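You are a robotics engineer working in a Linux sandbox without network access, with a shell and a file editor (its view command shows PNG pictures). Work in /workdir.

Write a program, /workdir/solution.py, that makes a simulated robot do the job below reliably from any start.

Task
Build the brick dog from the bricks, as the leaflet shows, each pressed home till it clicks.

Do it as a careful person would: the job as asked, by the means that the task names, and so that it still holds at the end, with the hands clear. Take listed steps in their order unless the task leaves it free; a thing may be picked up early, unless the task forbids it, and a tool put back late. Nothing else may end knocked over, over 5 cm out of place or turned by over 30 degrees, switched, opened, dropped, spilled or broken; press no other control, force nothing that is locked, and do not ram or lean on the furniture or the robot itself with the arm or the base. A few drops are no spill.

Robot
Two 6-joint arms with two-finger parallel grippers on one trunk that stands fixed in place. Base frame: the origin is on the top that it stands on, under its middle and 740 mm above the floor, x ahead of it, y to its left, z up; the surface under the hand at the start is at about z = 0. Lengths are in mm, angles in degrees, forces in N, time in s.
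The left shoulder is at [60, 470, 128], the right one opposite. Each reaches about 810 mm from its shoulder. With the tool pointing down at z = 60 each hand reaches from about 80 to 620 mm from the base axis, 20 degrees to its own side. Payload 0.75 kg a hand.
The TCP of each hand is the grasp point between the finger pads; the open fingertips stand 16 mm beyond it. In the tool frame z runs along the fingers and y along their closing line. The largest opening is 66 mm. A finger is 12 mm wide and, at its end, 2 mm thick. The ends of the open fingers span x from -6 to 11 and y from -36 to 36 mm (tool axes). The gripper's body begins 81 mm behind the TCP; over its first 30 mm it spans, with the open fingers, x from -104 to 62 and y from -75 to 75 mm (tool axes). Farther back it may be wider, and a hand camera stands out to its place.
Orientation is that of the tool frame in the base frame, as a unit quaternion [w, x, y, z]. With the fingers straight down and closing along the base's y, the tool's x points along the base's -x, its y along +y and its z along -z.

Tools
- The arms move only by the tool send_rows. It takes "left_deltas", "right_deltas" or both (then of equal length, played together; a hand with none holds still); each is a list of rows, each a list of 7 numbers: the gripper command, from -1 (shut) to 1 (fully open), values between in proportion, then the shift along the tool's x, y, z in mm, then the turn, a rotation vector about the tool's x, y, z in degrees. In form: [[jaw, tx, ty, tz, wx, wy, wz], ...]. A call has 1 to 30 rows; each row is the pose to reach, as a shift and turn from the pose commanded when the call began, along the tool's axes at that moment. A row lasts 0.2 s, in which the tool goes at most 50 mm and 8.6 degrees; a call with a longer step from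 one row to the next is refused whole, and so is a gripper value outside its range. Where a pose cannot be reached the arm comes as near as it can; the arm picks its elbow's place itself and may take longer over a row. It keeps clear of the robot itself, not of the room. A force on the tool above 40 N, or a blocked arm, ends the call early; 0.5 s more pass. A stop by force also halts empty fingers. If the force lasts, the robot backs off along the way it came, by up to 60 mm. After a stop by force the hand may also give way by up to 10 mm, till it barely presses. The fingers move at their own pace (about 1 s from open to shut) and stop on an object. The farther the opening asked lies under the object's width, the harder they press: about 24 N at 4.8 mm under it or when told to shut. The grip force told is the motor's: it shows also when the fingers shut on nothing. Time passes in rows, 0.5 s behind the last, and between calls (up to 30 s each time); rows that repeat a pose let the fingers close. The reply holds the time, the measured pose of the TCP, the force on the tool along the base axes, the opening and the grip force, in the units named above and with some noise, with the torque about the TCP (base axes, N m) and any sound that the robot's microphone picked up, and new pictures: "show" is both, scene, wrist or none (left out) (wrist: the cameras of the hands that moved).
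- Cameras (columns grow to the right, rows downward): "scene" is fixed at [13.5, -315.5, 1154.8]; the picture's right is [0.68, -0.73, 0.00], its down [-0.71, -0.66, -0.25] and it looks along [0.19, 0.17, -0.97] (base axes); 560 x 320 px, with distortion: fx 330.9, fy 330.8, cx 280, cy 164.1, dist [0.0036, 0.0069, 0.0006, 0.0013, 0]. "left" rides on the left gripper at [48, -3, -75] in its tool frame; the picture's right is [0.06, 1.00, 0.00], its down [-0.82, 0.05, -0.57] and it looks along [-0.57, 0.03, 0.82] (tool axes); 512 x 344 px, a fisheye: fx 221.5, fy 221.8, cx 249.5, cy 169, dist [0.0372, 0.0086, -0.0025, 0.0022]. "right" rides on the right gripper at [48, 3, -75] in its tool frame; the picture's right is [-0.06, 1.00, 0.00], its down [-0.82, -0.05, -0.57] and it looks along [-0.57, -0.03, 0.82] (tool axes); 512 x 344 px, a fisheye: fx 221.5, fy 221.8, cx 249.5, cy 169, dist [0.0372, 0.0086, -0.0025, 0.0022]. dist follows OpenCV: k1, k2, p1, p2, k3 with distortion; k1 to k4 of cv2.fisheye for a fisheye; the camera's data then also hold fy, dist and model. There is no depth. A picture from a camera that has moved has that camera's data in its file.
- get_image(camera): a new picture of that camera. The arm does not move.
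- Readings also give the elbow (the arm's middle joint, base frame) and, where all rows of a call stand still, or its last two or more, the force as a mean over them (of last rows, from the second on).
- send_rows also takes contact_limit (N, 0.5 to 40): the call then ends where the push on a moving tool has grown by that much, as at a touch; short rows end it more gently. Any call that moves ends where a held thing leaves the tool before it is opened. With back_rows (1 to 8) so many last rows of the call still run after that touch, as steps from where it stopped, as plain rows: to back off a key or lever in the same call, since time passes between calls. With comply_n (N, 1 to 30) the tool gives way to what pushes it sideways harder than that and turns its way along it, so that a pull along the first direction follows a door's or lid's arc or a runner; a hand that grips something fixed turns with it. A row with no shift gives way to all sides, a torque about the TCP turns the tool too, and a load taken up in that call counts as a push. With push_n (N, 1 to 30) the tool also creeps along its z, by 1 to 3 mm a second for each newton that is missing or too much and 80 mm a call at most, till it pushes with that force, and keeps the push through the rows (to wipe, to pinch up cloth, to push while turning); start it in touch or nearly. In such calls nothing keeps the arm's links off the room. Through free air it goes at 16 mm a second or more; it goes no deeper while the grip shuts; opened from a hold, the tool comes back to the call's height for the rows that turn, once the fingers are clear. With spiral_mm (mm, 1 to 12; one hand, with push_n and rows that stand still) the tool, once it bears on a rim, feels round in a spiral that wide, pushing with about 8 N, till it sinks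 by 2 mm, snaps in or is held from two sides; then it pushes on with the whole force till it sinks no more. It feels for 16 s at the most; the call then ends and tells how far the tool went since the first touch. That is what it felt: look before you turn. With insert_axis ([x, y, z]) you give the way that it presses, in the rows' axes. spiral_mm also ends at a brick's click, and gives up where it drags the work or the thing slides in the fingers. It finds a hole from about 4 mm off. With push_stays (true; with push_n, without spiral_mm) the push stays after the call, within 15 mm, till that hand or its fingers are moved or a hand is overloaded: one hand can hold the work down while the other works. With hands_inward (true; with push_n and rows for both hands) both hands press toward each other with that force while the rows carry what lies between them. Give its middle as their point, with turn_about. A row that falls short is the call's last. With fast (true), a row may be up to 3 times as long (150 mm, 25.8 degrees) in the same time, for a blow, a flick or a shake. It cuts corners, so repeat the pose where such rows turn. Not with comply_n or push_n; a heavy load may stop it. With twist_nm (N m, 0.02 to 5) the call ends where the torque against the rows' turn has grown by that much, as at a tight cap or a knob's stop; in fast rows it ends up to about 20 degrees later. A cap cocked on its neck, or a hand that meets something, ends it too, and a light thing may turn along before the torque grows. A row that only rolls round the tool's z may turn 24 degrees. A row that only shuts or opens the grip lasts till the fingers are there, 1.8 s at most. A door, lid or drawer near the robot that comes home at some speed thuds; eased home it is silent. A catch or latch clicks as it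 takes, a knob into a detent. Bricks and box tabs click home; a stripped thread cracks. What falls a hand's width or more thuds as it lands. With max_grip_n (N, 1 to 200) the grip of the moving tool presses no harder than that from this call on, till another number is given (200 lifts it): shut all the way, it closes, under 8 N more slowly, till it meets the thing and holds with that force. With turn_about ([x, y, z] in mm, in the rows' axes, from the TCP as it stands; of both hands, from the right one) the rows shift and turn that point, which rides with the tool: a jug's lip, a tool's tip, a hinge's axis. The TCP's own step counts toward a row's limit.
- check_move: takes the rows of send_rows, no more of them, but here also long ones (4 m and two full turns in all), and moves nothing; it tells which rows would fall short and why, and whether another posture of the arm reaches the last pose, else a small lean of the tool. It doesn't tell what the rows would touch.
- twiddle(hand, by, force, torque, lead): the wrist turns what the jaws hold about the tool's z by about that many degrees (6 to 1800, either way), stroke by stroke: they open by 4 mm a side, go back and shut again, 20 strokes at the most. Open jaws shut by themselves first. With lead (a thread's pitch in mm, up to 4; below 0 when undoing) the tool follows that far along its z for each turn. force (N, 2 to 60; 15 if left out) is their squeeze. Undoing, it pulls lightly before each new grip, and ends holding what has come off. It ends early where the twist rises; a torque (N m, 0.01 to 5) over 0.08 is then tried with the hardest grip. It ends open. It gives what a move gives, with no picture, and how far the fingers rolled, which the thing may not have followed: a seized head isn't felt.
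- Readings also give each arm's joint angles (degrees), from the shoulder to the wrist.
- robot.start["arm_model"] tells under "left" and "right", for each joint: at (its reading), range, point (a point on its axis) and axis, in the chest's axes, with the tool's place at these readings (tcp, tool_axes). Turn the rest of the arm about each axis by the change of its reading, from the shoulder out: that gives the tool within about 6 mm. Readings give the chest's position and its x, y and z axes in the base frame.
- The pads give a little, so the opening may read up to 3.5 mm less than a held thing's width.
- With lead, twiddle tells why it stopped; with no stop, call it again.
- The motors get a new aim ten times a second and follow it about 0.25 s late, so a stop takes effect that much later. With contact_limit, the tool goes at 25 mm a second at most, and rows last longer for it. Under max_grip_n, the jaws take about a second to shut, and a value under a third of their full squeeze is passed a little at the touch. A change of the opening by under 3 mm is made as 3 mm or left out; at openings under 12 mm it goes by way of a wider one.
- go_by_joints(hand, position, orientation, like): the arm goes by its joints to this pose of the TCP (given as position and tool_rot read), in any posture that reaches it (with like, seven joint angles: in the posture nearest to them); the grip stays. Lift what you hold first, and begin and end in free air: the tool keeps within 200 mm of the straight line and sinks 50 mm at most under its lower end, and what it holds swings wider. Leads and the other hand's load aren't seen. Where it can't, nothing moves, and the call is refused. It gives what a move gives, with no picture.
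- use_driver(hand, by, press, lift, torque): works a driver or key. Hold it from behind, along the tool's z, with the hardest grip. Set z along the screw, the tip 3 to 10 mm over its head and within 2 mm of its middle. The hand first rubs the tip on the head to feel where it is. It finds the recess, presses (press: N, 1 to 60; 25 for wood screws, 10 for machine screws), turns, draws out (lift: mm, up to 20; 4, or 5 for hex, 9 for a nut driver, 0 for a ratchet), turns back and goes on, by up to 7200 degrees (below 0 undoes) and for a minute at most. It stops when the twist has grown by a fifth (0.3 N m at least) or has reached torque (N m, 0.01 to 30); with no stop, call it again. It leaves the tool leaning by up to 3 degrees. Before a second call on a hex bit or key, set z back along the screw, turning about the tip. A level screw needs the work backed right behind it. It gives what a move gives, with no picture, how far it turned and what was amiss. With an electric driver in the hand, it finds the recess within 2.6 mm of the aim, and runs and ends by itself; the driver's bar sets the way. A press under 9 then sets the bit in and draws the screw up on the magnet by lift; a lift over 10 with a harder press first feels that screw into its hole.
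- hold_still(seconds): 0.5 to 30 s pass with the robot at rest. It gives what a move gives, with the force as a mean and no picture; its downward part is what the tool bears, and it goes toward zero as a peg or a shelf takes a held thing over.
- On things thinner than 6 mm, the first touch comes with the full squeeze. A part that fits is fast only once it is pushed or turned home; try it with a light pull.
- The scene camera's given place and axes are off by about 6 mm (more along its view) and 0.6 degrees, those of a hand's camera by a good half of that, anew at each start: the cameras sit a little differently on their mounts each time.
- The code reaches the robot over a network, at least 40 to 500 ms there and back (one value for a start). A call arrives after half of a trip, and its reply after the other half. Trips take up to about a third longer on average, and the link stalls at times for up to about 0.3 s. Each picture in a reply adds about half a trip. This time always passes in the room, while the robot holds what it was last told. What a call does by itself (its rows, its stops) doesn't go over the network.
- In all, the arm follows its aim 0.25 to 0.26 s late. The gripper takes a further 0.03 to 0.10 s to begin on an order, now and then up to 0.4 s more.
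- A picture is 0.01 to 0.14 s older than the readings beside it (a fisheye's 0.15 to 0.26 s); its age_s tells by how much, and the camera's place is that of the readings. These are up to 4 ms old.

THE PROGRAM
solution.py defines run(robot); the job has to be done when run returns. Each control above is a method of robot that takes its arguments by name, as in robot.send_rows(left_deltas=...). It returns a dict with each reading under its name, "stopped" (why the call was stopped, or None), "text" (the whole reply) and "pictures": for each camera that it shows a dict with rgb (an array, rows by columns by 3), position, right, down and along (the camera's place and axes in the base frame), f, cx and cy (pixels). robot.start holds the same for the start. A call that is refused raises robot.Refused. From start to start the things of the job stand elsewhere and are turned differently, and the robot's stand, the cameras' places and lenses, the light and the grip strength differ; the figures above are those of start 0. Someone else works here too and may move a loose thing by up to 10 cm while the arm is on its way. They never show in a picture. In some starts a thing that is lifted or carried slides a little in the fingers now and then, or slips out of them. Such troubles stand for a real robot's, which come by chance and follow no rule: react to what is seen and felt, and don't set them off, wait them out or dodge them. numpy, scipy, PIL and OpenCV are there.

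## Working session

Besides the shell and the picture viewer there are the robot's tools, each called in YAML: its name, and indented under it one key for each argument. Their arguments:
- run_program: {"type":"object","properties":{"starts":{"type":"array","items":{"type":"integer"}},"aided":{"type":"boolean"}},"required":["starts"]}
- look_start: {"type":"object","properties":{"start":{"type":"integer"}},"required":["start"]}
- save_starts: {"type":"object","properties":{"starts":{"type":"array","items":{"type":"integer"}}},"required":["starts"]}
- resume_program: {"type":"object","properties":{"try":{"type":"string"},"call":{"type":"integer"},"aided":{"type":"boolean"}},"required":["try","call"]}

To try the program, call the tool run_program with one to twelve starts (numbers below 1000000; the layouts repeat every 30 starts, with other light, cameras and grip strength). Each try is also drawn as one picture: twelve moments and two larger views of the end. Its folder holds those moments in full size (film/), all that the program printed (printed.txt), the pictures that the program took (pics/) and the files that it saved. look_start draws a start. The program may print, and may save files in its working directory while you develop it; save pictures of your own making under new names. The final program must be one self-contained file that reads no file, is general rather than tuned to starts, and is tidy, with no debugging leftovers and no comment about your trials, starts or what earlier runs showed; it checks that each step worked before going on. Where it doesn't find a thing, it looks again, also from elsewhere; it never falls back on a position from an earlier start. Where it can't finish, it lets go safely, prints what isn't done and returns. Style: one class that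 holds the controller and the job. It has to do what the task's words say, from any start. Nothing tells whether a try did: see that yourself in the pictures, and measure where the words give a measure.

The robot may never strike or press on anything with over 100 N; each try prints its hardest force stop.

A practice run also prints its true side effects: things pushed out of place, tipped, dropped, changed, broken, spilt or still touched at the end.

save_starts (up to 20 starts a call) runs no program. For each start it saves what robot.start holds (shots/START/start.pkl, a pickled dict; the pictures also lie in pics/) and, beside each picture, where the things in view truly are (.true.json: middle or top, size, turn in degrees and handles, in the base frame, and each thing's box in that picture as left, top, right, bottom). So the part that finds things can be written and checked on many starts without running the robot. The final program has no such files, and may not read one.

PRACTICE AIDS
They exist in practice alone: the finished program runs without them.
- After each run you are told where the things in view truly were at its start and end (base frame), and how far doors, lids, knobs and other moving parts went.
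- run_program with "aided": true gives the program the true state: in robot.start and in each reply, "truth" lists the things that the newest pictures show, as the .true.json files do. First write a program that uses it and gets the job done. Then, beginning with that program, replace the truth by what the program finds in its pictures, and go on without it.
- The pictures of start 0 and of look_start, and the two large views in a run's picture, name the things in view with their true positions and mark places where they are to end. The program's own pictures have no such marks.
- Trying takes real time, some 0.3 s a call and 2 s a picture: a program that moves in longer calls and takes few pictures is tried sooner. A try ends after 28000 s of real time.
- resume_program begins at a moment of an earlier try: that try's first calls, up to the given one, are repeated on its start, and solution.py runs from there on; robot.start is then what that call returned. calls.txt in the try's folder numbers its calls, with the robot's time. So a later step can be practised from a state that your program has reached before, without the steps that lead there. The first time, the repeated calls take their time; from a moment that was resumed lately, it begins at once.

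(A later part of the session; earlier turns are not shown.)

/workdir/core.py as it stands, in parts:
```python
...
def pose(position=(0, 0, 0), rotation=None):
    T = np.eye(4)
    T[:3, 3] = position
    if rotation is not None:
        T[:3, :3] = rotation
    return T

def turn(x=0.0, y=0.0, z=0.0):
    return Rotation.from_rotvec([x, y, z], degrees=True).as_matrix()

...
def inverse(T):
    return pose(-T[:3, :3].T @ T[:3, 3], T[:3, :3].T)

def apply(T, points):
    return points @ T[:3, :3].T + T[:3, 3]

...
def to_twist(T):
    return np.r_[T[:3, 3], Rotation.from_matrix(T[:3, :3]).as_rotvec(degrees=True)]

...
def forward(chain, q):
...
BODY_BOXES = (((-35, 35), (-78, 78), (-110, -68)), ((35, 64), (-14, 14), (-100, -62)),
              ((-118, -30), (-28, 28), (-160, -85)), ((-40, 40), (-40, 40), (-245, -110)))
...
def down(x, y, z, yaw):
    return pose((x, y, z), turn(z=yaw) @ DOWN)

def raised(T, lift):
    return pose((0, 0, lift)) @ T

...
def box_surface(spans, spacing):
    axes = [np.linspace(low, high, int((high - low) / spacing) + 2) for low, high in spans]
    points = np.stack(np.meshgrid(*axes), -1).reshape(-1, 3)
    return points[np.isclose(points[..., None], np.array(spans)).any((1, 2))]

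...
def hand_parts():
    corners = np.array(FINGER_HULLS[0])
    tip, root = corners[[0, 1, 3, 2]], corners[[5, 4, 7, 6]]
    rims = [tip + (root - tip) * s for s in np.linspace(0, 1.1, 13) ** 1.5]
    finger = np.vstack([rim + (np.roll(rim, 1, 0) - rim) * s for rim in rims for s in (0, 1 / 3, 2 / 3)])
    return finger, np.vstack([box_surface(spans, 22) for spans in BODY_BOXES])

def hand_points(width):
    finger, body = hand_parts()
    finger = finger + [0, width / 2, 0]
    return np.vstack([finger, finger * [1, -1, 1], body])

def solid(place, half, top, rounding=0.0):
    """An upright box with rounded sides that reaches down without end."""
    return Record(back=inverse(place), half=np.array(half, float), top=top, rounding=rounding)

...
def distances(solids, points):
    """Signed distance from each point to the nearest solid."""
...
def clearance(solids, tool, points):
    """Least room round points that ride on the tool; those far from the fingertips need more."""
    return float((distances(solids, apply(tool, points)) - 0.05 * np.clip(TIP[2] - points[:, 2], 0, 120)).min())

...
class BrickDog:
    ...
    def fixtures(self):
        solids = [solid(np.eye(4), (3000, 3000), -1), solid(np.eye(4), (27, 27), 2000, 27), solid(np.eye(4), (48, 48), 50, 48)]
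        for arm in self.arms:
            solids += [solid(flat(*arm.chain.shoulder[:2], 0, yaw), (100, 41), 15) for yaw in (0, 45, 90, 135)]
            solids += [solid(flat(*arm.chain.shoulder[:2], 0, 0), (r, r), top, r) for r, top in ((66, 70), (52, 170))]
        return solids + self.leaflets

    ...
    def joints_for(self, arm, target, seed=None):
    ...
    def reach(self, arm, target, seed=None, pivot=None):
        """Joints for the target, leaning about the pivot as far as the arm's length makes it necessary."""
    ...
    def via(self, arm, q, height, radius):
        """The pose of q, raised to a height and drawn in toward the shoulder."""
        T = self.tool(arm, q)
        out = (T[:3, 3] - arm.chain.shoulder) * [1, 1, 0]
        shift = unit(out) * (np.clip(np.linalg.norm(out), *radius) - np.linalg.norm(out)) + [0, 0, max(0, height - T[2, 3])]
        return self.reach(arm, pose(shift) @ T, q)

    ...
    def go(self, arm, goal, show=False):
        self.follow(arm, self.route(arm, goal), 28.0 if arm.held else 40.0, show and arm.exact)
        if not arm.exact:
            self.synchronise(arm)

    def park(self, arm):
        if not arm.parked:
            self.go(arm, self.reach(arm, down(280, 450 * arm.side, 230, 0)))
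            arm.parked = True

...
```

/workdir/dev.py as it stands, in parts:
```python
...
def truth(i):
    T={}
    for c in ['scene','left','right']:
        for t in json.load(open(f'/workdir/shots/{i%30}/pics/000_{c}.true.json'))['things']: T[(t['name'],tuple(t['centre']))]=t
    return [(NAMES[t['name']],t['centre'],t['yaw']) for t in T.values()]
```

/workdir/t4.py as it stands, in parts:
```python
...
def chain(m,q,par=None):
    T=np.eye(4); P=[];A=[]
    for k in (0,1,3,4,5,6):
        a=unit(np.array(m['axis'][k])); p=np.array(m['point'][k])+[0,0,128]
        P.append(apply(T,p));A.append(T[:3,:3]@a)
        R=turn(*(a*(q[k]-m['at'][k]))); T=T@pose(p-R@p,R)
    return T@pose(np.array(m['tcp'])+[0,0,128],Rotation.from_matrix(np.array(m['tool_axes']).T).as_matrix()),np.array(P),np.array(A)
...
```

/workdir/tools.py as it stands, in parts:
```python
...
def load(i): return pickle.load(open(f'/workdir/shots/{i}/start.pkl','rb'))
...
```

```bash
cd /workdir
cat > src/probe_tail.py <<'E'

import pickle
def run(robot):
    J=BrickDog(robot); rng=np.random.default_rng(0); out=[]
    arm=J.arms[1]; J.fence=(900,-900)
    J.park(J.arms[0]); J.go(arm,J.reach(arm,down(250,-350,200,0)))
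    while len(out)<500:
        if rng.random()<0.65:
            r,a=rng.uniform(105,215),np.radians(rng.uniform(-70,110)); p=arm.chain.shoulder[:2]+r*np.array([np.cos(a),np.sin(a)]); z=rng.uniform(18,26)
        else:
            r,a=rng.uniform(70,190),np.radians(rng.uniform(-100,40)); p=r*np.array([np.cos(a),np.sin(a)]); z=rng.choice([22,22,80,150])
        T=down(*p,z,rng.uniform(0,360))@pose(rotation=turn(y=rng.choice([0,0,0,8,-8,16,-16,24,-24])))
        q=J.joints_for(arm,T); hi=J.joints_for(arm,raised(T,30),q) if q is not None else None
        if hi is None: continue
        c=clearance(J.fixtures()[1:],T,hand_points(45))
        if c<-8 or c>45: continue
        mid=J.via(arm,q,200,(260,320))
        path=list(np.linspace(arm.command,mid,5)[1:])+list(np.linspace(mid,hi,3)[1:])+[q]
        back=inverse(forward(arm.chain,arm.command)[0])
        rows=[[0.4,*to_twist(back@forward(arm.chain,x)[0]).tolist()] for x in path]
        try: t=robot.check_move(right_deltas=rows)
        except robot.Refused as e: print('refused',e); out.append((T,q,c,'refused')); continue
        if len(out)<2: print(t)
        out.append((T,q,c,t['text']))
    pickle.dump(out,open('probe.pkl','wb'))
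E
cat core.py src/probe_tail.py > solution.py
```

```text
(no output)
```

run_program:
  starts: [0]

```text
start 0: the program ran to its end; ended at 78 s after 504 calls; force stops 0; side effects: none; picture: runs/023_start0/film.png
truly, at the start (base frame, mm): green base plate middle [302.0, -206.0, 5.0], turned 89.0 degrees; white two-by-four brick middle [417.0, -166.0, 12.0], turned 79.0 degrees; white two-by-four brick middle [180.0, -271.0, 12.0], turned 28.0 degrees; red round brick middle [248.0, -575.0, 12.0], turned -33.0 degrees; orange two-by-two brick middle [161.0, -353.0, 12.0], turned -154.0 degrees; orange two-by-two brick middle [300.0, -417.0, 12.0], turned 51.0 degrees; white two-by-eight brick middle [100.0, -116.0, 12.0], turned 19.0 degrees; orange two-by-two brick middle [314.0, -637.0, 12.0], turned -177.0 degrees; black two-by-three brick middle [162.0, 131.0, 12.0], turned 53.0 degrees; orange two-by-three brick middle [327.0, -61.0, 12.0], turned 41.0 degrees; orange two-by-two sloped brick middle [240.0, 117.0, 12.0], turned 65.0 degrees; blue two-by-three building plate middle [389.0, -401.0, 5.0], turned -170.0 degrees; white one-by-two brick middle [303.0, 122.0, 12.0], turned -92.0 degrees; white two-by-four brick middle [423.0, -288.0, 12.0], turned -121.0 degrees; orange two-by-four brick middle [282.0, 270.0, 12.0], turned 83.0 degrees; black round plate middle [178.0, -500.0, 5.0], turned 95.0 degrees
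truly, at the end (base frame, mm): green base plate middle [302.0, -206.0, 5.0], turned 89.0 degrees; white two-by-four brick middle [417.0, -166.0, 12.0], turned 79.0 degrees; white two-by-four brick middle [180.0, -271.0, 12.0], turned 28.0 degrees; red round brick middle [248.0, -575.0, 12.0], turned -33.0 degrees; orange two-by-two brick middle [161.0, -353.0, 12.0], turned -154.0 degrees; orange two-by-two brick middle [300.0, -417.0, 12.0], turned 51.0 degrees; white two-by-eight brick middle [100.0, -116.0, 12.0], turned 19.0 degrees; orange two-by-two brick middle [314.0, -637.0, 12.0], turned -177.0 degrees; black two-by-three brick middle [162.0, 131.0, 12.0], turned 53.0 degrees; orange two-by-three brick middle [327.0, -61.0, 12.0], turned 41.0 degrees; orange two-by-two sloped brick middle [240.0, 117.0, 12.0], turned 65.0 degrees; blue two-by-three building plate middle [389.0, -401.0, 5.0], turned -170.0 degrees; white one-by-two brick middle [303.0, 122.0, 12.0], turned -92.0 degrees; white two-by-four brick middle [423.0, -288.0, 12.0], turned -121.0 degrees; orange two-by-four brick middle [282.0, 270.0, 12.0], turned 83.0 degrees; black round plate middle [178.0, -500.0, 5.0], turned 95.0 degrees
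{'stopped': None, 'text': 'every row is in reach', 'every row is in reach': '', 'pictures': {}}
{'stopped': None, 'text': 'every row is in reach', 'every row is in reach': '', 'pictures': {}}
```

```bash
cd /workdir; cat > t14.py <<'E'
from dev import *
from core import *
import re,collections
O=pickle.load(open('runs/023_start0/probe.pkl','rb'))
print(collections.Counter(re.sub(r'[\d.]+','#',t)[:150] for *_,t in O).most_common(8))
for near in (0,1):
  rows=[]
  for T,q,c,t in O:
    if (np.hypot(*T[:2,3])<200)!=near: continue
    r=np.hypot(*(T[:2,3]-[60,-470])) if not near else np.hypot(*T[:2,3])
    w=apply(T,np.array([0,0,-200.])); rw=np.hypot(*(w[:2]-[60,-470])) if not near else np.hypot(*w[:2])
    m=re.findall(r'short by ([\d.]+)',t)
    rows.append((c,r,rw,T[2,3],t!='every row is in reach',float(m[-1]) if m else 0,*q))
  rows=np.array(rows); print('near pole' if near else 'near base',len(rows),rows[:,4].sum())
  for lo in range(-8,45,5):
    k=(rows[:,0]>=lo)&(rows[:,0]<lo+5); print(lo,k.sum(),rows[k,4].sum())
  print(rows[(rows[:,4]>0)&(rows[:,0]>0)][:40].round(0))
E
python t14.py
```

```text
[('every row is in reach', 256), ("right hand would fall short: row #, # (row #: the arm would meet the robot's body; short by # mm and # degrees; no clear posture reaches the last pose", 127), ("right hand would fall short: row # (row #: the arm would meet the robot's body; short by # mm and # degrees; no clear posture reaches the last pose fr", 47), ('right hand would fall short: row #, #, #, # (row #: joint # at its end (# is at the shoulder); short by # mm and # degrees; another posture of the arm', 39), ('right hand would fall short: row #, #, #, # (row #: joint # at its end (# is at the shoulder); short by # mm and # degrees; no clear posture reaches t', 16), ('right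 hand would fall short: row #, #, #, #, # (row #: joint # at its end (# is at the shoulder); short by # mm and # degrees; another posture of the ', 13), ("right hand would fall short: row #, # (row #: the arm would meet the robot's body; short by # mm and # degrees; another posture of the arm reaches the", 1), ("right hand would fall short: row # (row #: the arm would meet the robot's body; short by # mm and # degrees; another posture of the arm reaches the la", 1)]
near base 329 201.0
-8 30 29.0
-3 36 31.0
2 24 21.0
7 30 29.0
12 33 28.0
17 33 21.0
22 41 21.0
27 32 14.0
32 26 5.0
37 28 1.0
42 16 1.0
[[   8.  138.  208.   18.    1.   14.   20.   -8.  149.  -11.   62.  -17.]
 [  14.  150.  200.   19.    1.   21.  -13.   -9.  150.  -18.   59.  150.]
 [  28.  207.  207.   26.    1.    1.    9.  -13.  147.   -0.   46. -171.]
 [   8.  160.  161.   19.    1.   19.   35.  -17.  157.   30.   51. -127.]
 [   8.  151.  151.   19.    1.   23.   27.  -24.  157.   -0.   46. -119.]
 [  26.  169.  169.   26.    1.    7.  -36.  -21.  154.   -0.   47.  -74.]
 [  11.  149.  149.   24.    1.   27.  -28.  -25.  157.    0.   48.  100.]
 [  30.  170.  181.   24.    1.   32.  111.  -17.  152.   -9.   50.  124.]
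 [  21.  163.  172.   24.    1.   10.  -11.  -18.  154.  -20.   51.  -58.]
 [  12.  156.  174.   20.    1.   22.  -46.  -14.  155.   27.   54.   45.]
 [  17.  157.  189.   19.    1.   18.  -49.  -11.  152.   24.   56.   39.]
 [   9.  145.  145.   22.    1.   29.   34.  -26.  158.   -0.   48.  -94.]
 [  44.  191.  190.   21.    1.   19.   95.  -15.  151.  -11.   45.  -80.]
 [  14.  157.  157.   21.    1.   20.  -31.  -22.  156.   -0.   46. -111.]
 [  22.  160.  160.   25.    1.    7.   15.  -23.  155.   -0.   47.  -47.]
 [  11.  178.  132.   23.    1.    7.   -5.  -25.  162.  -36.   39.   96.]
 [   1.  124.  203.   25.    1.   17.   60.  -10.  149.    5.   65.    8.]
 [   0.  122.  122.   25.    1.   26.  108.  -33.  161.    0.   51.    4.]
 [  16.  166.  123.   22.    1.   30.  -31.  -29.  163.   19.   38.  -62.]
 [  12.  138.  138.   20.    1.   10.   43.  -27.  159.   -0.   48.  -32.]
 [   8.  137.  183.   25.    1.   20.   36.  -16.  152.   -9.   58.  -23.]
 [  28.  161.  198.   19.    1.   27.   56.  -12.  150.  -13.   55.  147.]
 [  11.  211.  184.   24.    1.    1.   26.  -17.  151.   -3.   38. -163.]
 [   0.  137.  203.   20.    1.   17.   55.   -9.  150.   13.   62.   21.]
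 [  21.  167.  167.   19.    1.   30.   84.  -20.  155.   -0.   45.  -54.]
 [  21.  167.  167.   22.    1.   19.   73.  -20.  154.    0.   46.   58.]
 [  14.  188.  120.   24.    1.   18.  -35.  -29.  164.   32.   30.  -68.]
 [  29.  171.  145.   18.    1.    5.  -40.  -24.  159.   -5.   38.   24.]
 [   2.  145.  145.   22.    1.   12.   80.  -26.  158.   -0.   48. -120.]
 [  21.  188.  141.   23.    1.   13.   30.  -23.  160.   37.   39.   84.]
 [  27.  175.  175.   20.    1.   15.   81.  -18.  153.   -0.   45. -106.]
 [  22.  164.  164.   21.    1.   30.  -57.  -21.  155.    0.   46.  100.]
 [  24.  178.  172.   20.    1.   29.  -23.  -17.  154.   23.   46.   70.]
 [  21.  162.  162.   25.    1.    6.   -3.  -22.  155.   -0.   47. -123.]
 [  12.  146.  146.   18.    1.   15.  -27.  -24.  158.   -0.   46.  -39.]
 [   7.  140.  157.   23.    1.   21.   86.  -23.  156.    8.   52.   45.]
 [  12.  192.  192.   21.    1.    7.  -57.  -15.  150.    0.   45.  166.]
 [   1.  131.  167.   24.    1.    7.   46.  -19.  155.   12.   57. -147.]
 [  11.  143.  189.   22.    1.    3.   70.  -14.  151.    9.   57.   24.]
 [   4.  130.  154.   19.    1.   16.   49.  -22.  157.   -5.   52.  -25.]]
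near pole 171 43.0
-8 16 7.0
-3 19 8.0
2 19 6.0
7 15 2.0
12 13 3.0
17 23 2.0
22 17 5.0
27 13 3.0
32 15 5.0
37 9 1.0
42 12 1.0
[[  16.  114.  114.  150.    1.   16.   84.   16.   84.   -0.   80. -119.]
 [   3.  134.  114.   80.    1.   16.   84.   19.   95.    2.   82. -172.]
 [  35.  171.  197.   22.    1.   16.   73.   25.   97.    8.   62. -117.]
 [  26.  135.  164.   22.    1.   10.   90.    9.  126.  -29.   28. -123.]
 [   8.  118.  140.   22.    1.   18.   81.   35.   82.    8.   86. -163.]
 [  26.  166.  143.   22.    1.   14.   80.   25.   96.   -8.   55. -117.]
 [  19.  148.  141.   22.    1.   17.   80.   29.   93.    5.   82. -169.]
 [   3.  117.   91.   80.    1.   24.   98.   11.  106.    4.   70. -152.]
 [  26.  139.  139.   80.    1.   12.   91.    4.  115.   -0.   61. -147.]
 [   4.  116.  116.   22.    1.    9.   85.   40.   69.   -0.   71. -154.]
 [   9.  181.  155.   22.    1.   17.   83.   49.   53.   -8.   75. -108.]
 [  31.  142.  156.   22.    1.   29.  108.   10.  121.  -11.   50.  -84.]
 [  44.  138.  178.   22.    1.    7.   79.   46.   60.    6.   89. -159.]
 [  12.  117.  159.   22.    1.   15.   87.   11.  122.  -12.   23. -159.]
 [   6.  117.  117.   22.    1.   18.   85.   20.  104.   -0.   56. -156.]
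 [   2.  113.  135.  150.    1.   17.   97.   -2.  109.  -15.   64. -120.]
 [  36.  147.  147.   80.    1.   19.   81.   12.  104.   -0.   64. -105.]
 [  34.  155.  137.  150.    1.   18.   84.    5.   99.   -8.   74. -105.]
 [   4.  107.  124.   22.    1.   24.  105.   13.  115.  -10.   50.  -99.]
 [  15.  133.  133.   80.    1.   22.   90.    6.  112.   -0.   62.  -99.]
 [  23.  141.  141.   22.    1.   19.   86.   13.  116.   -0.   52. -113.]
 [   2.  148.   88.   80.    1.    9.   87.   27.   84.  -15.   49. -143.]
 [  32.  184.  184.   22.    1.   14.   75.   28.   91.   -0.   61. -117.]
 [  22.   97.  148.  150.    1.   17.   95.   -4.  111.   -3.   57. -168.]
 [  36.  181.  150.   22.    1.   13.   79.   29.   93.   -5.   35. -170.]
 [  41.  153.  153.  150.    1.   15.   80.    8.   95.   -0.   77. -165.]
 [   0.  154.  154.   80.    1.   11.   82.   44.   51.   -0.   85. -142.]
 [  31.  132.  178.   80.    1.    8.   77.   37.   67.    9.   99. -159.]
 [  23.  153.  134.   80.    1.   24.   91.    6.  115.   24.   69. -122.]
 [  30.  133.  177.   22.    1.   18.   77.   19.  110.   24.   64. -130.]]
```

```bash
cd /workdir; cat > t14.py <<'E'
from dev import *
from core import *
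import re,collections
O=pickle.load(open('runs/023_start0/probe.pkl','rb'))
S=np.array([60,-470.])
finger,body=hand_parts()
groups=[np.vstack([finger+[0,23,0],(finger+[0,23,0])*[1,-1,1]])]+[box_surface(b,8) for b in BODY_BOXES]
rows=[];pole=[]
for T,q,c,t in O:
    if 'its end' in t: continue
    fail='body' in t
    m=re.findall(r'short by ([\d.]+)',t); short=float(m[-1]) if m else 0
    first=int(re.findall(r'row (\d)',t)[0]) if fail else 0
    if np.hypot(*T[:2,3])<200:
        pole.append([fail,first,short,c,T[2,3]]+[np.hypot(*(apply(T,g)[:,:2]).T).min() for g in groups]); continue
    rows.append([fail,first,short,c,T[2,3]]+[np.hypot(*(apply(T,g)[:,:2]-S).T).min() for g in groups]+[q[2]])
rows=np.array(rows); pole=np.array(pole)
ok=rows[rows[:,0]==0]; print('pass minima',ok[:,5:].min(0),ok[:,-1].max(), np.percentile(ok[:,5:],5,axis=0))
lim=ok[:,5:10].min(0)
bad=rows[rows[:,0]==1]; un=bad[(bad[:,5:10]>lim).all(1)]
print(len(bad),len(un)); print(un[np.argsort(-un[:,6])][:25].round(0))
ok=pole[pole[:,0]==0]; print('pole pass',ok[:,5:].min(0),len(ok)); print(pole[pole[:,0]==1].round(0))
from scipy.optimize import differential_evolution
def err(x): 
    p=(rows[:,5:10]<x[:5]).any(1)|(rows[:,10]>x[5]); return (p&(rows[:,0]==0)).sum()+3*(~p&(rows[:,0]==1)).sum()
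r=differential_evolution(err,[(60,180)]*5+[(145,170)],seed=0,tol=0,maxiter=300); print(r.x,r.fun)
E
python t14.py
```

```text
pass minima [ 97.99  79.69  80.99  51.1   48.57 141.4 ] 164.85231487271582 [106.9   92.07  89.73  64.01  91.37 143.91]
173 59
[[  1.   7.  10.  32.  23. 156. 125. 103. 164.  66. 164.]
 [  1.   7.  18.  28.  18. 152. 122. 101. 161.  63. 164.]
 [  1.   6.  15.   4.  23. 107. 117.  88. 184. 130. 149.]
 [  1.   7.  13.  26.  18. 140. 116.  91. 165.  74. 162.]
 [  1.   6.   4.  -1.  24. 105. 115.  86. 181. 127. 149.]
 [  1.   7.   5.  29.  18. 132. 113.  94. 172.  90. 159.]
 [  1.   6.  17.   1.  25. 104. 113.  88. 180. 126. 149.]
 [  1.   7.  30.  -2.  23. 102. 112.  85. 179. 125. 150.]
 [  1.   7.  23.  23.  19. 113. 110. 190.  80. 134. 147.]
 [  1.   7.  26.  -1.  19. 112. 110. 185.  57. 121. 150.]
 [  1.   6.  20.  -1.  19.  99. 108.  84. 175. 121. 151.]
 [  1.   6.  14.   8.  18. 111. 104. 104. 180. 125. 149.]
 [  1.   7.  33.  23.  25. 118. 103. 123. 184. 132. 147.]
 [  1.   7.  24.  27.  23. 115. 102.  96. 174. 104. 156.]
 [  1.   6.   8.   9.  24. 112. 101.  98. 177. 116. 151.]
 [  1.   7.   5.  23.  20. 118.  98.  89. 160.  79. 160.]
 [  1.   6.  12.   8.  20. 110.  97. 111. 177. 124. 149.]
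 [  1.   7.  24.  33.  19. 105.  97. 190. 120. 127. 151.]
 [  1.   6.   3.  11.  22. 109.  95. 102. 174. 114. 151.]
 [  1.   7.  27.  -0.  25. 104.  95.  85. 167. 106. 153.]
 [  1.   7.  27.  28.  19. 101.  95. 186. 103. 124. 150.]
 [  1.   7.  18.  14.  24. 128.  94.  97. 143.  52. 164.]
 [  1.   7.  29.  24.  20. 103.  94. 166. 144. 132. 154.]
 [  1.   7.  17.  16.  23. 110.  94. 113. 176. 118. 150.]
 [  1.   6.  17.   0.  20. 106.  94. 105. 173. 119. 150.]]
pole pass [27.18 24.5  29.16 25.15 26.02] 128
[[  1.   7.   5.  -6.  22.  42.  26.  94.  85.  64.]
 [  1.   7.   5.  -2.  22.  47.  30.  96.  80.  68.]
 [  1.   7.  27.  -8.  22.  30.  24. 112.  61.  60.]]
[111.2   93.57  75.45  60.72 104.78 158.45] 38.0
```

```bash
cd /workdir; cat >> t14.py <<'E'
print('----')
R=[]
for T,q,c,t in O:
    if 'its end' in t or np.hypot(*T[:2,3])<200: continue
    d=T[:2,3]-S; r=np.hypot(*d); u=np.r_[d/r,0]
    ang=np.degrees(np.arctan2(np.cross(u,T[:3,0])[2],u@T[:3,0]))
    m=re.findall(r'short by ([\d.]+)',t); short=float(m[-1]) if m else 0
    R.append([r,ang,-np.degrees(np.arcsin(T[:3,2]@u)),np.degrees(np.arcsin(T[2,0])),T[2,3],c,short,np.degrees(np.arctan2(d[1],d[0]))])
R=np.array(R)
im=np.full((720,1100,3),255,np.uint8)
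for r,a,lean,p,z,c,s,b in R:
    x,y=int((a+180)*3),int(700-(r-100)*5.5)
    cv2.putText(im,'%d'%round(p),(x,y),0,0.4,(0,0,255) if s else (0,140,0),1+(s==0))
for r in range(100,221,20): cv2.putText(im,str(r),(1060,int(700-(r-100)*5.5)),0,0.4,(0,0,0))
for a in range(-180,181,45): cv2.putText(im,str(a),(int((a+180)*3),715),0,0.4,(0,0,0))
cv2.imwrite('tmp/a.png',im)
for i in range(30):
    d=[(round(np.hypot(c[0]-60,abs(c[1])-470)),k) for k,c,y in truth(i)]
    d=[x for x in sorted(d) if x[0]<175]
    if d: print(i,d)
E
python t14.py | sed -n '/----/,$p'
```

```text
----
0 [(122, 'black round'), (155, 'orange 2x2')]
1 [(170, 'white 2x4')]
3 [(150, 'blue plate'), (173, 'orange 2x2')]
4 [(126, 'orange 2x2'), (155, 'red round')]
5 [(143, 'orange 2x2')]
7 [(135, 'orange 2x2'), (172, 'blue plate')]
8 [(164, 'black round')]
9 [(153, 'white 2x4'), (161, 'white 2x4')]
10 [(151, 'white 2x4')]
12 [(167, 'black round')]
13 [(147, 'orange 2x2')]
14 [(136, 'orange slope')]
16 [(162, 'blue plate')]
17 [(132, 'blue plate')]
18 [(154, 'white 1x2')]
19 [(166, 'orange 2x2')]
22 [(155, 'orange slope'), (157, 'orange 2x2')]
25 [(158, 'orange 2x3')]
28 [(153, 'white 2x4')]
29 [(139, 'red round')]
```

View /workdir/tmp/a.png

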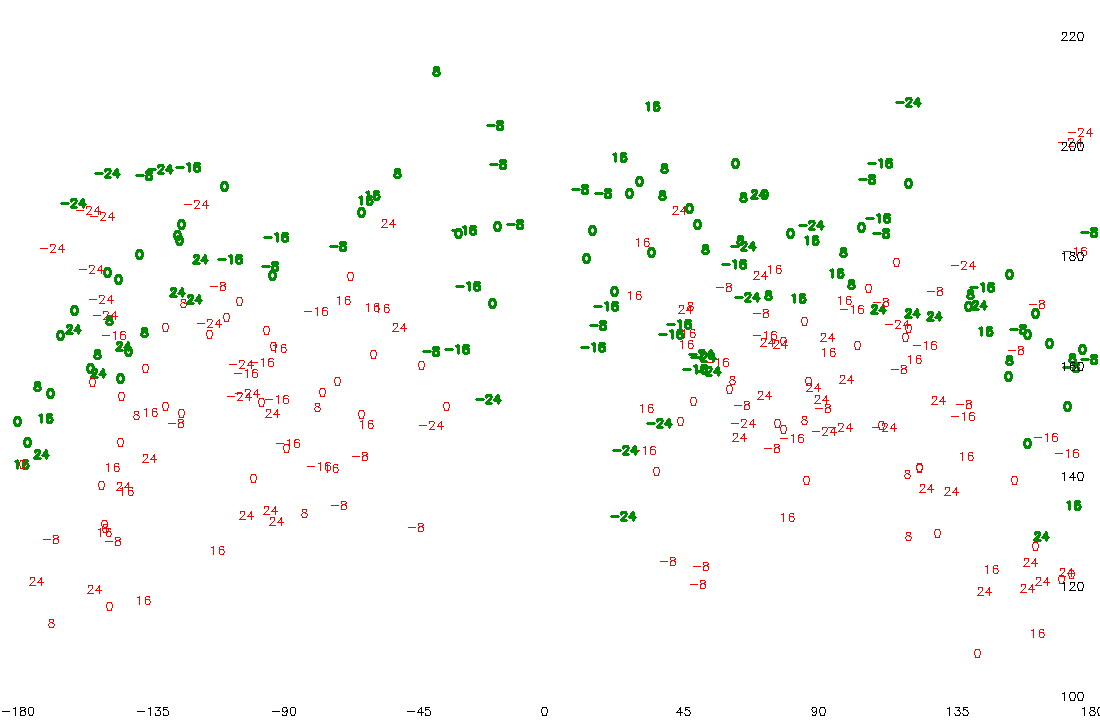

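```bash
cd /workdir; cat > src/probe_tail.py <<'E'

import pickle,re
def run(robot):
    J=BrickDog(robot); rng=np.random.default_rng(1); out=[]
    arm=J.arms[1]; J.fence=(900,-900)
    J.park(J.arms[0]); J.go(arm,J.reach(arm,down(330,-470,200,0)))
    while len(out)<1300:
        a=np.radians(rng.uniform(-60,80)); u=np.array([np.cos(a),np.sin(a),0]); z=rng.uniform(16,26) if rng.random()<.65 else rng.uniform(26,150)
        R=down(0,0,0,rng.uniform(0,360))@pose(rotation=turn(y=rng.choice([0,0,1,-1,1,-1])*rng.uniform(0,42))@turn(x=rng.choice([0,0,1,-1])*rng.uniform(0,18)))
        if R[:3,2]@u>0.15: continue
        S=arm.chain.shoulder*[1,1,0]
        Ts=[pose(S+u*r+[0,0,z])@R for r in range(220,94,-6)]
        qs=[J.joints_for(arm,Ts[0])]
        if qs[0] is None: continue
        for T in Ts[1:]:
            q=J.joints_for(arm,T,qs[-1])
            if q is None: break
            qs.append(q)
        if len(qs)<14: continue
        path=list(np.linspace(arm.command,qs[0],9)[1:-1])+qs
        back=inverse(forward(arm.chain,arm.command)[0])
        rows=[[0.4,*to_twist(back@forward(arm.chain,x)[0]).tolist()] for x in path]
        try: t=robot.check_move(right_deltas=rows)['text']
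        except robot.Refused as e: t='refused'
        out.append((Ts,qs,t))
    pickle.dump(out,open('probe.pkl','wb'))
E
cat core.py src/probe_tail.py > solution.py
```

```text
(no output)
```

run_program:
  starts: [0]

```text
start 0: the program ran to its end; ended at 205 s after 1304 calls; force stops 0; side effects: none; picture: runs/024_start0/film.png
truly, at the start (base frame, mm): green base plate middle [302.0, -206.0, 5.0], turned 89.0 degrees; white two-by-four brick middle [417.0, -166.0, 12.0], turned 79.0 degrees; white two-by-four brick middle [180.0, -271.0, 12.0], turned 28.0 degrees; red round brick middle [248.0, -575.0, 12.0], turned -33.0 degrees; orange two-by-two brick middle [161.0, -353.0, 12.0], turned -154.0 degrees; orange two-by-two brick middle [300.0, -417.0, 12.0], turned 51.0 degrees; white two-by-eight brick middle [100.0, -116.0, 12.0], turned 19.0 degrees; orange two-by-two brick middle [314.0, -637.0, 12.0], turned -177.0 degrees; black two-by-three brick middle [162.0, 131.0, 12.0], turned 53.0 degrees; orange two-by-three brick middle [327.0, -61.0, 12.0], turned 41.0 degrees; orange two-by-two sloped brick middle [240.0, 117.0, 12.0], turned 65.0 degrees; blue two-by-three building plate middle [389.0, -401.0, 5.0], turned -170.0 degrees; white one-by-two brick middle [303.0, 122.0, 12.0], turned -92.0 degrees; white two-by-four brick middle [423.0, -288.0, 12.0], turned -121.0 degrees; orange two-by-four brick middle [282.0, 270.0, 12.0], turned 83.0 degrees; black round plate middle [178.0, -500.0, 5.0], turned 95.0 degrees
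truly, at the end (base frame, mm): green base plate middle [302.0, -206.0, 5.0], turned 89.0 degrees; white two-by-four brick middle [417.0, -166.0, 12.0], turned 79.0 degrees; white two-by-four brick middle [180.0, -271.0, 12.0], turned 28.0 degrees; red round brick middle [248.0, -575.0, 12.0], turned -33.0 degrees; orange two-by-two brick middle [161.0, -353.0, 12.0], turned -154.0 degrees; orange two-by-two brick middle [300.0, -417.0, 12.0], turned 51.0 degrees; white two-by-eight brick middle [100.0, -116.0, 12.0], turned 19.0 degrees; orange two-by-two brick middle [314.0, -637.0, 12.0], turned -177.0 degrees; black two-by-three brick middle [162.0, 131.0, 12.0], turned 53.0 degrees; orange two-by-three brick middle [327.0, -61.0, 12.0], turned 41.0 degrees; orange two-by-two sloped brick middle [240.0, 117.0, 12.0], turned 65.0 degrees; blue two-by-three building plate middle [389.0, -401.0, 5.0], turned -170.0 degrees; white one-by-two brick middle [303.0, 122.0, 12.0], turned -92.0 degrees; white two-by-four brick middle [423.0, -288.0, 12.0], turned -121.0 degrees; orange two-by-four brick middle [282.0, 270.0, 12.0], turned 83.0 degrees; black round plate middle [178.0, -500.0, 5.0], turned 95.0 degrees
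```

```bash
cd /workdir; cat > t15.py <<'E'
from dev import *
from core import *
import re,collections
O=pickle.load(open('runs/024_start0/probe.pkl','rb'))
print(collections.Counter(re.sub(r'[\d.]+(, [\d.]+)*','#',t)[:90] for *_,t in O).most_common(8))
S=np.array([60,-470.]); D=[]
for Ts,qs,t in O:
    if 'body' not in t: continue
    k=int(re.findall(r'row (\d+)',t)[0])-8
    if k<1: continue
    s=float(re.findall(r'short by ([\d.]+)',t)[0])
    T=Ts[k]; d=T[:2,3]-S; r=np.hypot(*d); u=np.r_[d/r,0]
    Rz=turn(z=-np.degrees(np.arctan2(d[1],d[0])))
    D.append((r+3,T[2,3],Rz@T[:3,:3],s,qs[k][2],np.degrees(np.arctan2(d[1],d[0]))))
print(len(D)); pickle.dump(D,open('tmp/D.pkl','wb'))
up=sorted((round(np.degrees(np.arctan2(R[1,0],R[0,0]))),round(r),round(s),round(b)) for r,z,R,s,q,b in D if R[2,2]<-.9999 and z<27)
print(up)
up=sorted((round(z),round(r),round(np.degrees(np.arctan2(R[1,0],R[0,0])))) for r,z,R,s,q,b in D if R[2,2]<-.9999 and z>27)
print(up)
E
python t15.py
```

```text
[("right hand would fall short: row # (row #: the arm would meet the robot's body; short by #", 1059), ('every row is in reach', 140), ('right hand would fall short: row # (row #: joint # at its end (# is at the shoulder); shor', 101)]
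1059
[(-177, 133, 6, 56), (-171, 139, 5, 37), (-169, 139, 3, -12), (-168, 145, 4, 2), (-167, 145, 4, -30), (-166, 133, 5, 57), (-163, 145, 4, 42), (-162, 145, 6, 41), (-161, 151, 7, -50), (-161, 151, 7, -42), (-160, 139, 7, 51), (-159, 145, 3, 62), (-157, 151, 6, -7), (-155, 151, 6, 39), (-149, 163, 5, 27), (-149, 163, 7, 18), (-146, 169, 5, -52), (-143, 157, 7, -17), (-143, 157, 7, -13), (-142, 157, 8, 49), (-140, 169, 5, 2), (-139, 169, 6, -28), (-139, 169, 8, 30), (-138, 175, 5, -41), (-137, 163, 6, 74), (-132, 175, 4, 10), (-128, 169, 6, -10), (-125, 175, 9, 18), (-124, 175, 9, -23), (-122, 163, 6, 71), (-121, 181, 5, -43), (-120, 175, 7, 51), (-117, 181, 5, 40), (-115, 181, 3, 20), (-114, 175, 7, 55), (-112, 181, 6, -26), (-108, 175, 6, 60), (-108, 181, 4, 39), (-108, 181, 6, -23), (-106, 175, 6, 61), (-103, 175, 7, -45), (-103, 175, 10, 49), (-98, 169, 8, 65), (-98, 175, 6, 27), (-96, 175, 5, -8), (-96, 175, 8, -19), (-91, 163, 9, 73), (-90, 175, 4, 16), (-90, 175, 7, -28), (-88, 175, 5, 21), (-85, 169, 7, 61), (-85, 175, 6, -18), (-85, 175, 6, 40), (-84, 175, 3, 8), (-84, 175, 6, 30), (-83, 175, 7, 22), (-81, 175, 4, -14), (-81, 175, 5, 11), (-81, 175, 8, 29), (-80, 169, 6, 0), (-79, 175, 7, -24), (-78, 163, 9, 68), (-78, 175, 6, 47), (-78, 175, 7, 14), (-77, 169, 8, 57), (-77, 175, 4, 54), (-76, 169, 8, -7), (-76, 175, 9, -49), (-76, 181, 3, 32), (-74, 175, 5, 8), (-74, 181, 5, -43), (-74, 181, 5, -36), (-73, 175, 8, 46), (-73, 181, 5, -42), (-70, 175, 4, -10), (-70, 175, 7, -55), (-70, 175, 8, 47), (-69, 169, 5, 66), (-69, 175, 5, 11), (-66, 181, 6, -34), (-64, 181, 6, -24), (-63, 175, 6, -8), (-63, 175, 8, -13), (-62, 175, 6, -52), (-61, 175, 5, -6), (-60, 181, 5, 42), (-58, 169, 5, 8), (-57, 175, 7, 23), (-55, 181, 3, 37), (-54, 181, 3, -18), (-49, 175, 6, -9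), (-47, 175, 7, -17), (-45, 163, 6, 11), (-45, 175, 5, -16), (-45, 175, 5, 42), (-37, 151, 4, -54), (-35, 145, 7, -54), (-33, 145, 7, -53), (-32, 151, 7, -42), (-29, 163, 3, -1), (-27, 151, 8, -31), (-20, 151, 4, -51), (-18, 157, 8, -56), (-12, 145, 7, -7), (-10, 151, 6, -53), (-10, 151, 7, 4), (-8, 157, 7, -37), (10, 151, 4, 61), (11, 151, 8, 74), (18, 151, 5, 70), (18, 157, 3, 45), (21, 145, 8, -17), (27, 157, 4, -3), (28, 151, 7, 71), (30, 157, 6, -4), (31, 163, 5, 11), (37, 157, 4, 51), (37, 163, 8, 5), (40, 169, 4, 35), (44, 169, 6, -24), (45, 169, 6, 43), (46, 163, 9, -15), (46, 175, 5, 33), (47, 157, 9, 67), (48, 169, 4, -15), (49, 157, 9, 67), (49, 175, 3, 45), (54, 169, 4, 79), (55, 175, 3, 51), (55, 175, 4, 50), (56, 163, 8, 64), (58, 181, 5, -30), (59, 175, 4, 53), (61, 175, 6, -55), (61, 181, 5, 30), (64, 175, 7, -53), (64, 175, 7, -52), (66, 181, 4, -43), (68, 175, 8, -13), (73, 169, 6, 68), (80, 175, 4, -3), (84, 175, 5, -44), (85, 175, 3, 58), (88, 175, 4, -9), (88, 175, 5, -46), (88, 175, 6, -16), (89, 175, 6, 44), (90, 163, 9, 69), (93, 175, 4, -54), (94, 175, 5, -51), (96, 163, 8, 77), (96, 175, 6, -26), (107, 163, 9, 66), (107, 175, 8, -19), (109, 181, 3, 41), (112, 175, 5, -55), (114, 169, 8, 62), (117, 169, 7, 67), (117, 175, 8, 20), (117, 181, 6, -22), (118, 181, 5, 42), (122, 175, 3, 64), (123, 175, 10, 46), (124, 169, 7, 67), (124, 181, 5, -29), (124, 181, 5, -26), (125, 181, 4, -19), (125, 181, 5, -27), (128, 175, 7, 32), (129, 169, 5, 13), (129, 169, 7, 3), (129, 169, 8, 18), (131, 169, 5, 73), (132, 169, 6, 18), (132, 175, 3, 62), (137, 169, 8, -3), (137, 175, 4, 48), (141, 163, 7, -38), (141, 169, 6, -4), (144, 157, 7, -44), (144, 163, 8, 1), (145, 157, 4, 19), (148, 163, 5, 37), (158, 139, 8, -48), (159, 139, 6, -49), (159, 157, 3, -1), (168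, 145, 7, 54), (169, 139, 8, 35), (169, 139, 8, 36), (177, 133, 5, -40), (177, 133, 8, 73), (177, 133, 9, 6), (177, 139, 5, 62), (178, 139, 4, -21)]
[(28, 139, -167), (30, 169, 81), (31, 169, 78), (31, 169, 144), (32, 163, -50), (35, 139, -24), (35, 169, 42), (36, 169, -76), (38, 175, 111), (41, 175, -52), (43, 163, -42), (44, 133, 165), (44, 151, 150), (45, 163, -41), (46, 163, -90), (47, 175, 97), (48, 151, 33), (49, 175, -118), (51, 157, -141), (51, 169, -115), (53, 163, -41), (54, 121, -169), (55, 127, 170), (55, 175, -110), (57, 163, 73), (58, 151, 38), (58, 169, 101), (60, 133, -13), (60, 169, -92), (61, 145, -141), (62, 145, 31), (62, 145, 149), (64, 127, 14), (64, 145, 145), (65, 121, -168), (65, 163, 111), (66, 151, -47), (67, 163, 108), (69, 157, -45), (72, 163, -126), (72, 163, 63), (73, 151, -45), (77, 121, -171), (79, 133, -158), (79, 139, -134), (81, 115, 10), (82, 121, -177), (84, 157, 112), (86, 121, -162), (86, 151, 91), (88, 127, 29), (89, 115, 19), (89, 121, -179), (90, 145, -50), (91, 121, 178), (93, 127, 148), (97, 139, 148), (98, 127, 161), (98, 133, -38), (101, 139, -118), (101, 139, -73), (102, 145, 81), (103, 103, 178), (105, 133, 96)]
```

```bash
cd /workdir; cat > t16.py <<'E'
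from dev import *
from core import *
from scipy.optimize import least_squares
D=pickle.load(open('tmp/D.pkl','rb'))
r=np.array([d[0]+0 for d in D]); z=np.array([d[1] for d in D]); R=np.array([d[2] for d in D]); P=np.c_[r,0*r,z]
def dist(x,n):
    s=x[4:].reshape(n,4); s=np.vstack([s,s*[1,-1,1,1]])
    W=np.einsum('nij,kj->nki',R,s[:,:3])+P[:,None]
    rad=np.hypot(W[...,0],W[...,1]); out=[]
    for Rb,H in ((x[0],x[1]),(x[2],x[3])):
        a,b=rad-Rb,W[...,2]-H
        out.append(np.hypot(np.maximum(a,0),np.maximum(b,0))+np.minimum(np.maximum(a,b),0)-s[:,3])
    return np.min(out,0).min(1)
rng=np.random.default_rng(0); best=None
base=np.array([[0,20,0,10],[0,50,-90,30],[45,0,-80,20],[-80,0,-120,30],[0,0,-170,40],[0,25,-45,20]],float)
for k in range(12):
    n=6; x0=np.r_[70,130,55,200,(base+rng.normal(0,8,base.shape)).ravel()]
    f=least_squares(lambda x:np.r_[dist(x,n),0.02*(x-x0)],x0,loss='soft_l1',f_scale=3,max_nfev=60)
    if best is None or f.cost<best.cost: best=f
x=best.x; e=dist(x,6); print(x[:4],x[4:].reshape(-1,4),e.std(),np.percentile(e,[1,5,25,50,75,95,99]))
E
python t16.py
```

```text
[169.53 141.45 124.   165.95] [[   1.36   35.34   13.28  -55.12]
 [   0.31   36.81  -48.88  -34.55]
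 [   9.85  -21.05 -115.92   -6.32]
 [ -17.42  -37.61  -87.69  -31.23]
 [ -14.44  -35.32 -139.93   -3.15]
 [   0.55   42.76  -14.16  -45.32]] 4.226713150393072 [-11.    -6.94  -2.59  -0.01   2.61   6.74   9.37]
```

```bash
cd /workdir; cat > t16.py <<'E'
from dev import *
from core import *
from scipy.optimize import least_squares
D=pickle.load(open('tmp/D.pkl','rb'))
r=np.array([d[0]+0 for d in D]); z=np.array([d[1] for d in D]); R=np.array([turn(z=d[5])@d[2] for d in D]); b=np.radians([d[5] for d in D]); P=np.c_[r*np.cos(b),r*np.sin(b),z]
def pts(x):
    boxes=[((x[0],x[1]),(-x[2],x[2]),(x[3],x[4])),((x[5],x[6]),(-x[7],x[7]),(x[8],x[9])),((x[10],x[11]),(-x[12],x[12]),(x[13],x[14])),((-x[15],x[15]),(-x[15],x[15]),(-245,-110))]
    out=[]
    for bx in boxes:
        g=np.stack(np.meshgrid(*[np.linspace(lo,hi,5) for lo,hi in bx]),-1).reshape(-1,3); i=np.stack(np.meshgrid(*[np.arange(5)]*3),-1).reshape(-1,3)
        out.append(g[((i==0)|(i==4)).sum(1)>=2])
    return np.vstack(out+[hand_parts()[0][::6]+[0,23,0],(hand_parts()[0][::6]+[0,23,0])*[1,-1,1]])
def dist(x):
    W=np.einsum('nij,kj->nki',R,pts(x[:16]))+P[:,None]; s=x[16:]
    sol=[solid(pose((s[0],s[1],0)),(s[2],s[3]),s[4],s[5]),solid(np.eye(4),(s[6],s[6]),s[7],s[6])]
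    return distances(sol,W.reshape(-1,3)).reshape(len(R),-1).min(1)
x0=np.r_[-35,35,78,-110,-68,35,64,14,-100,-62,-118,-30,28,-160,-85,40, 0,0,90,85,110,50,70,170.]
for w in (np.r_[np.full(16,30),np.full(8,.02)],np.full(24,.1)):
    f=least_squares(lambda x:np.r_[dist(x),w*(x-x0)],x0,loss='soft_l1',f_scale=3,max_nfev=25,diff_step=None)
    x=f.x; e=dist(x); print(x[:16].round(),x[16:].round(),e.std(),np.percentile(e,[1,5,25,50,75,95,99]))
E
time python t16.py
```

```text
[ -31.   31.   65. -110.  -47.   35.   64.   14. -100.  -75. -118.  -30.   28. -160.  -85.   40.] [  6.   1.  96.  92.  98.  69.  29. 147.] 5.579392221083432 [-10.08  -6.58  -2.79  -0.2    2.65  12.28  17.78]
[ -24.   26.   63. -105.  -38.   25.   26.   50.  -51.  -79.  -69.  -30.    0. -160.  -81.   61.] [  7.   1.  98.  93.  98.  70.  81. 131.] 4.898955600819953 [-10.94  -6.24  -2.41  -0.18   2.23   9.94  15.3 ]
real	0m53.726s
user	1m41.749s
sys	0m4.737s
```

```bash
cd /workdir; cat > t15.py <<'E'
from dev import *
from core import *
import re,collections
O=pickle.load(open('runs/024_start0/probe.pkl','rb'))
n=0
for Ts,qs,t in O:
    if 'its end' in t:
        n+=1
        if n%12==0: print(qs[0],qs[-1],t[:420])
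O=pickle.load(open('runs/023_start0/probe.pkl','rb'))
for T,q,c,t in O:
    if 'its end' in t:
        n+=1
        if n%12==0: print(q,t[:420])
print(load(0)['arm_model']['right']['range'])
E
python t15.py
```

```text
[  53.72  -11.44  129.47   15.04   77.25 -139.75] [  43.09  -36.09  148.14   11.75   85.3  -147.83] right hand would fall short: row 8, 9, 10, 11, 12, 13, 14, 15, 16, 17, 18, 19, 20, 21, 22, 23, 24, 25, 26, 27, 28 (row 8: joint 6 at its end (1 is at the shoulder); short by 8.0 mm and 51.0 degrees; no clear posture reaches the last pose from here; it does with the tool turned by [-8.0, -12.0, 4.0] degrees about the base axes)
[-53.09  -6.3  142.49  -1.87  47.81 162.14] [-51.76 -32.95 163.72  -1.61  53.27 163.18] right hand would fall short: row 7, 8, 9, 10, 11, 12, 13, 14, 15, 16, 17, 18, 19, 20, 21, 22, 23, 24, 25, 26, 27, 28 (row 7: joint 6 at its end (1 is at the shoulder); short by 7.0 mm and 43.0 degrees; no clear posture reaches the last pose from here)
[  56.58    4.74  132.25    7.76   63.9  -165.66] [  52.12  -15.38  155.54    6.14   61.11 -169.4 ] right hand would fall short: row 7, 8, 9, 10, 11, 12, 13, 14, 15, 16, 17, 18, 19, 20, 21, 22, 23, 24, 25, 26, 27, 28 (row 7: joint 6 at its end (1 is at the shoulder); short by 7.0 mm and 47.0 degrees; no clear posture reaches the last pose from here)
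[  33.93   -9.85  144.72   -0.03   45.09 -154.3 ] [  33.95  -39.04  165.05   -0.03   53.94 -154.29] right hand would fall short: row 8, 9, 10, 11, 12, 13, 14, 15, 16, 17, 18, 19, 20, 21, 22, 23, 24, 25, 26, 27, 28 (row 8: joint 6 at its end (1 is at the shoulder); short by 4.0 mm and 29.0 degrees; no clear posture reaches the last pose from here)
[  59.74  -13.06  143.08   -0.04   49.93 -150.35] [  59.76  -43.12  162.44   -0.03   60.64 -150.34] right hand would fall short: row 7, 8, 9, 10, 11, 12, 13, 14, 15, 16, 17, 18, 19, 20, 21, 22, 23, 24, 25, 26, 27, 28 (row 7: joint 6 at its end (1 is at the shoulder); short by 8.0 mm and 52.0 degrees; no clear posture reaches the last pose from here)
[-40.42 -19.92 138.78  -3.3   60.21 163.84] [-37.19 -50.18 155.71  -3.03  73.69 166.28] right hand would fall short: row 8, 9, 10, 11, 12, 13, 14, 15, 16, 17, 18, 19, 20, 21, 22, 23, 24, 25, 26, 27, 28 (row 8: joint 6 at its end (1 is at the shoulder); short by 3.0 mm and 20.0 degrees; no clear posture reaches the last pose from here)
[-15.06  -8.63 144.28  15.1   47.35 159.04] [-26.26 -35.75 164.37  12.61  56.16 150.91] right hand would fall short: row 8, 9, 10, 11, 12, 13, 14, 15, 16, 17, 18, 19, 20, 21, 22, 23, 24, 25, 26, 27, 28 (row 8: joint 6 at its end (1 is at the shoulder); short by 3.0 mm and 25.0 degrees; no clear posture reaches the last pose from here)
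[  31.58  -12.9   148.29   13.98   40.78 -163.6 ] [  19.86  -44.09  167.4    12.1    54.58 -171.86] right hand would fall short: row 8, 9, 10, 11, 12, 13, 14, 15, 16, 17, 18, 19, 20, 21, 22, 23, 24, 25, 26, 27, 28 (row 8: joint 6 at its end (1 is at the shoulder); short by 3.0 mm and 20.0 degrees; no clear posture reaches the last pose from here)
[  89.82    8.81  125.86  -28.74   27.92 -123.02] right hand would fall short: row 4, 5, 6, 7 (row 4: joint 6 at its end (1 is at the shoulder); short by 10.0 mm and 34.0 degrees; another posture of the arm reaches the last pose)
[  45.63  -19.22  154.95   12.39   57.07 -147.  ] right hand would fall short: row 4, 5, 6, 7 (row 4: joint 6 at its end (1 is at the shoulder); short by 7.0 mm and 55.0 degrees; no clear posture reaches the last pose from here)
[  86.55   11.05  122.47  -11.9    23.31 -158.53] right hand would fall short: row 3, 4, 5, 6, 7 (row 3: joint 6 at its end (1 is at the shoulder); short by 15.0 mm and 56.0 degrees; another posture of the arm reaches the last pose)
[  83.97    5.44   98.68   -8.03   73.7  -104.67] right hand would fall short: row 4, 5, 6, 7 (row 4: joint 6 at its end (1 is at the shoulder); short by 18.0 mm and 75.0 degrees; another posture of the arm reaches the last pose)
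[-29.68  -4.45 143.49  -7.26  64.23 168.2 ] right hand would fall short: row 4, 5, 6, 7 (row 4: joint 6 at its end (1 is at the shoulder); short by 7.0 mm and 25.0 degrees; another posture of the arm reaches the last pose)
[  55.68   -8.91  147.91   15.79   61.66 -153.95] right hand would fall short: row 4, 5, 6, 7 (row 4: joint 6 at its end (1 is at the shoulder); short by 8.0 mm and 51.0 degrees; no clear posture reaches the last pose from here; it does with the tool turned by [-13.0, -5.0, 6.0] degrees about the base axes)
[[-175.0, 175.0], [-104.0, 70.0], [0.0, 0.0], [2.0, 178.0], [-175.0, 175.0], [-105.0, 126.0], [-175.0, 175.0]]
```

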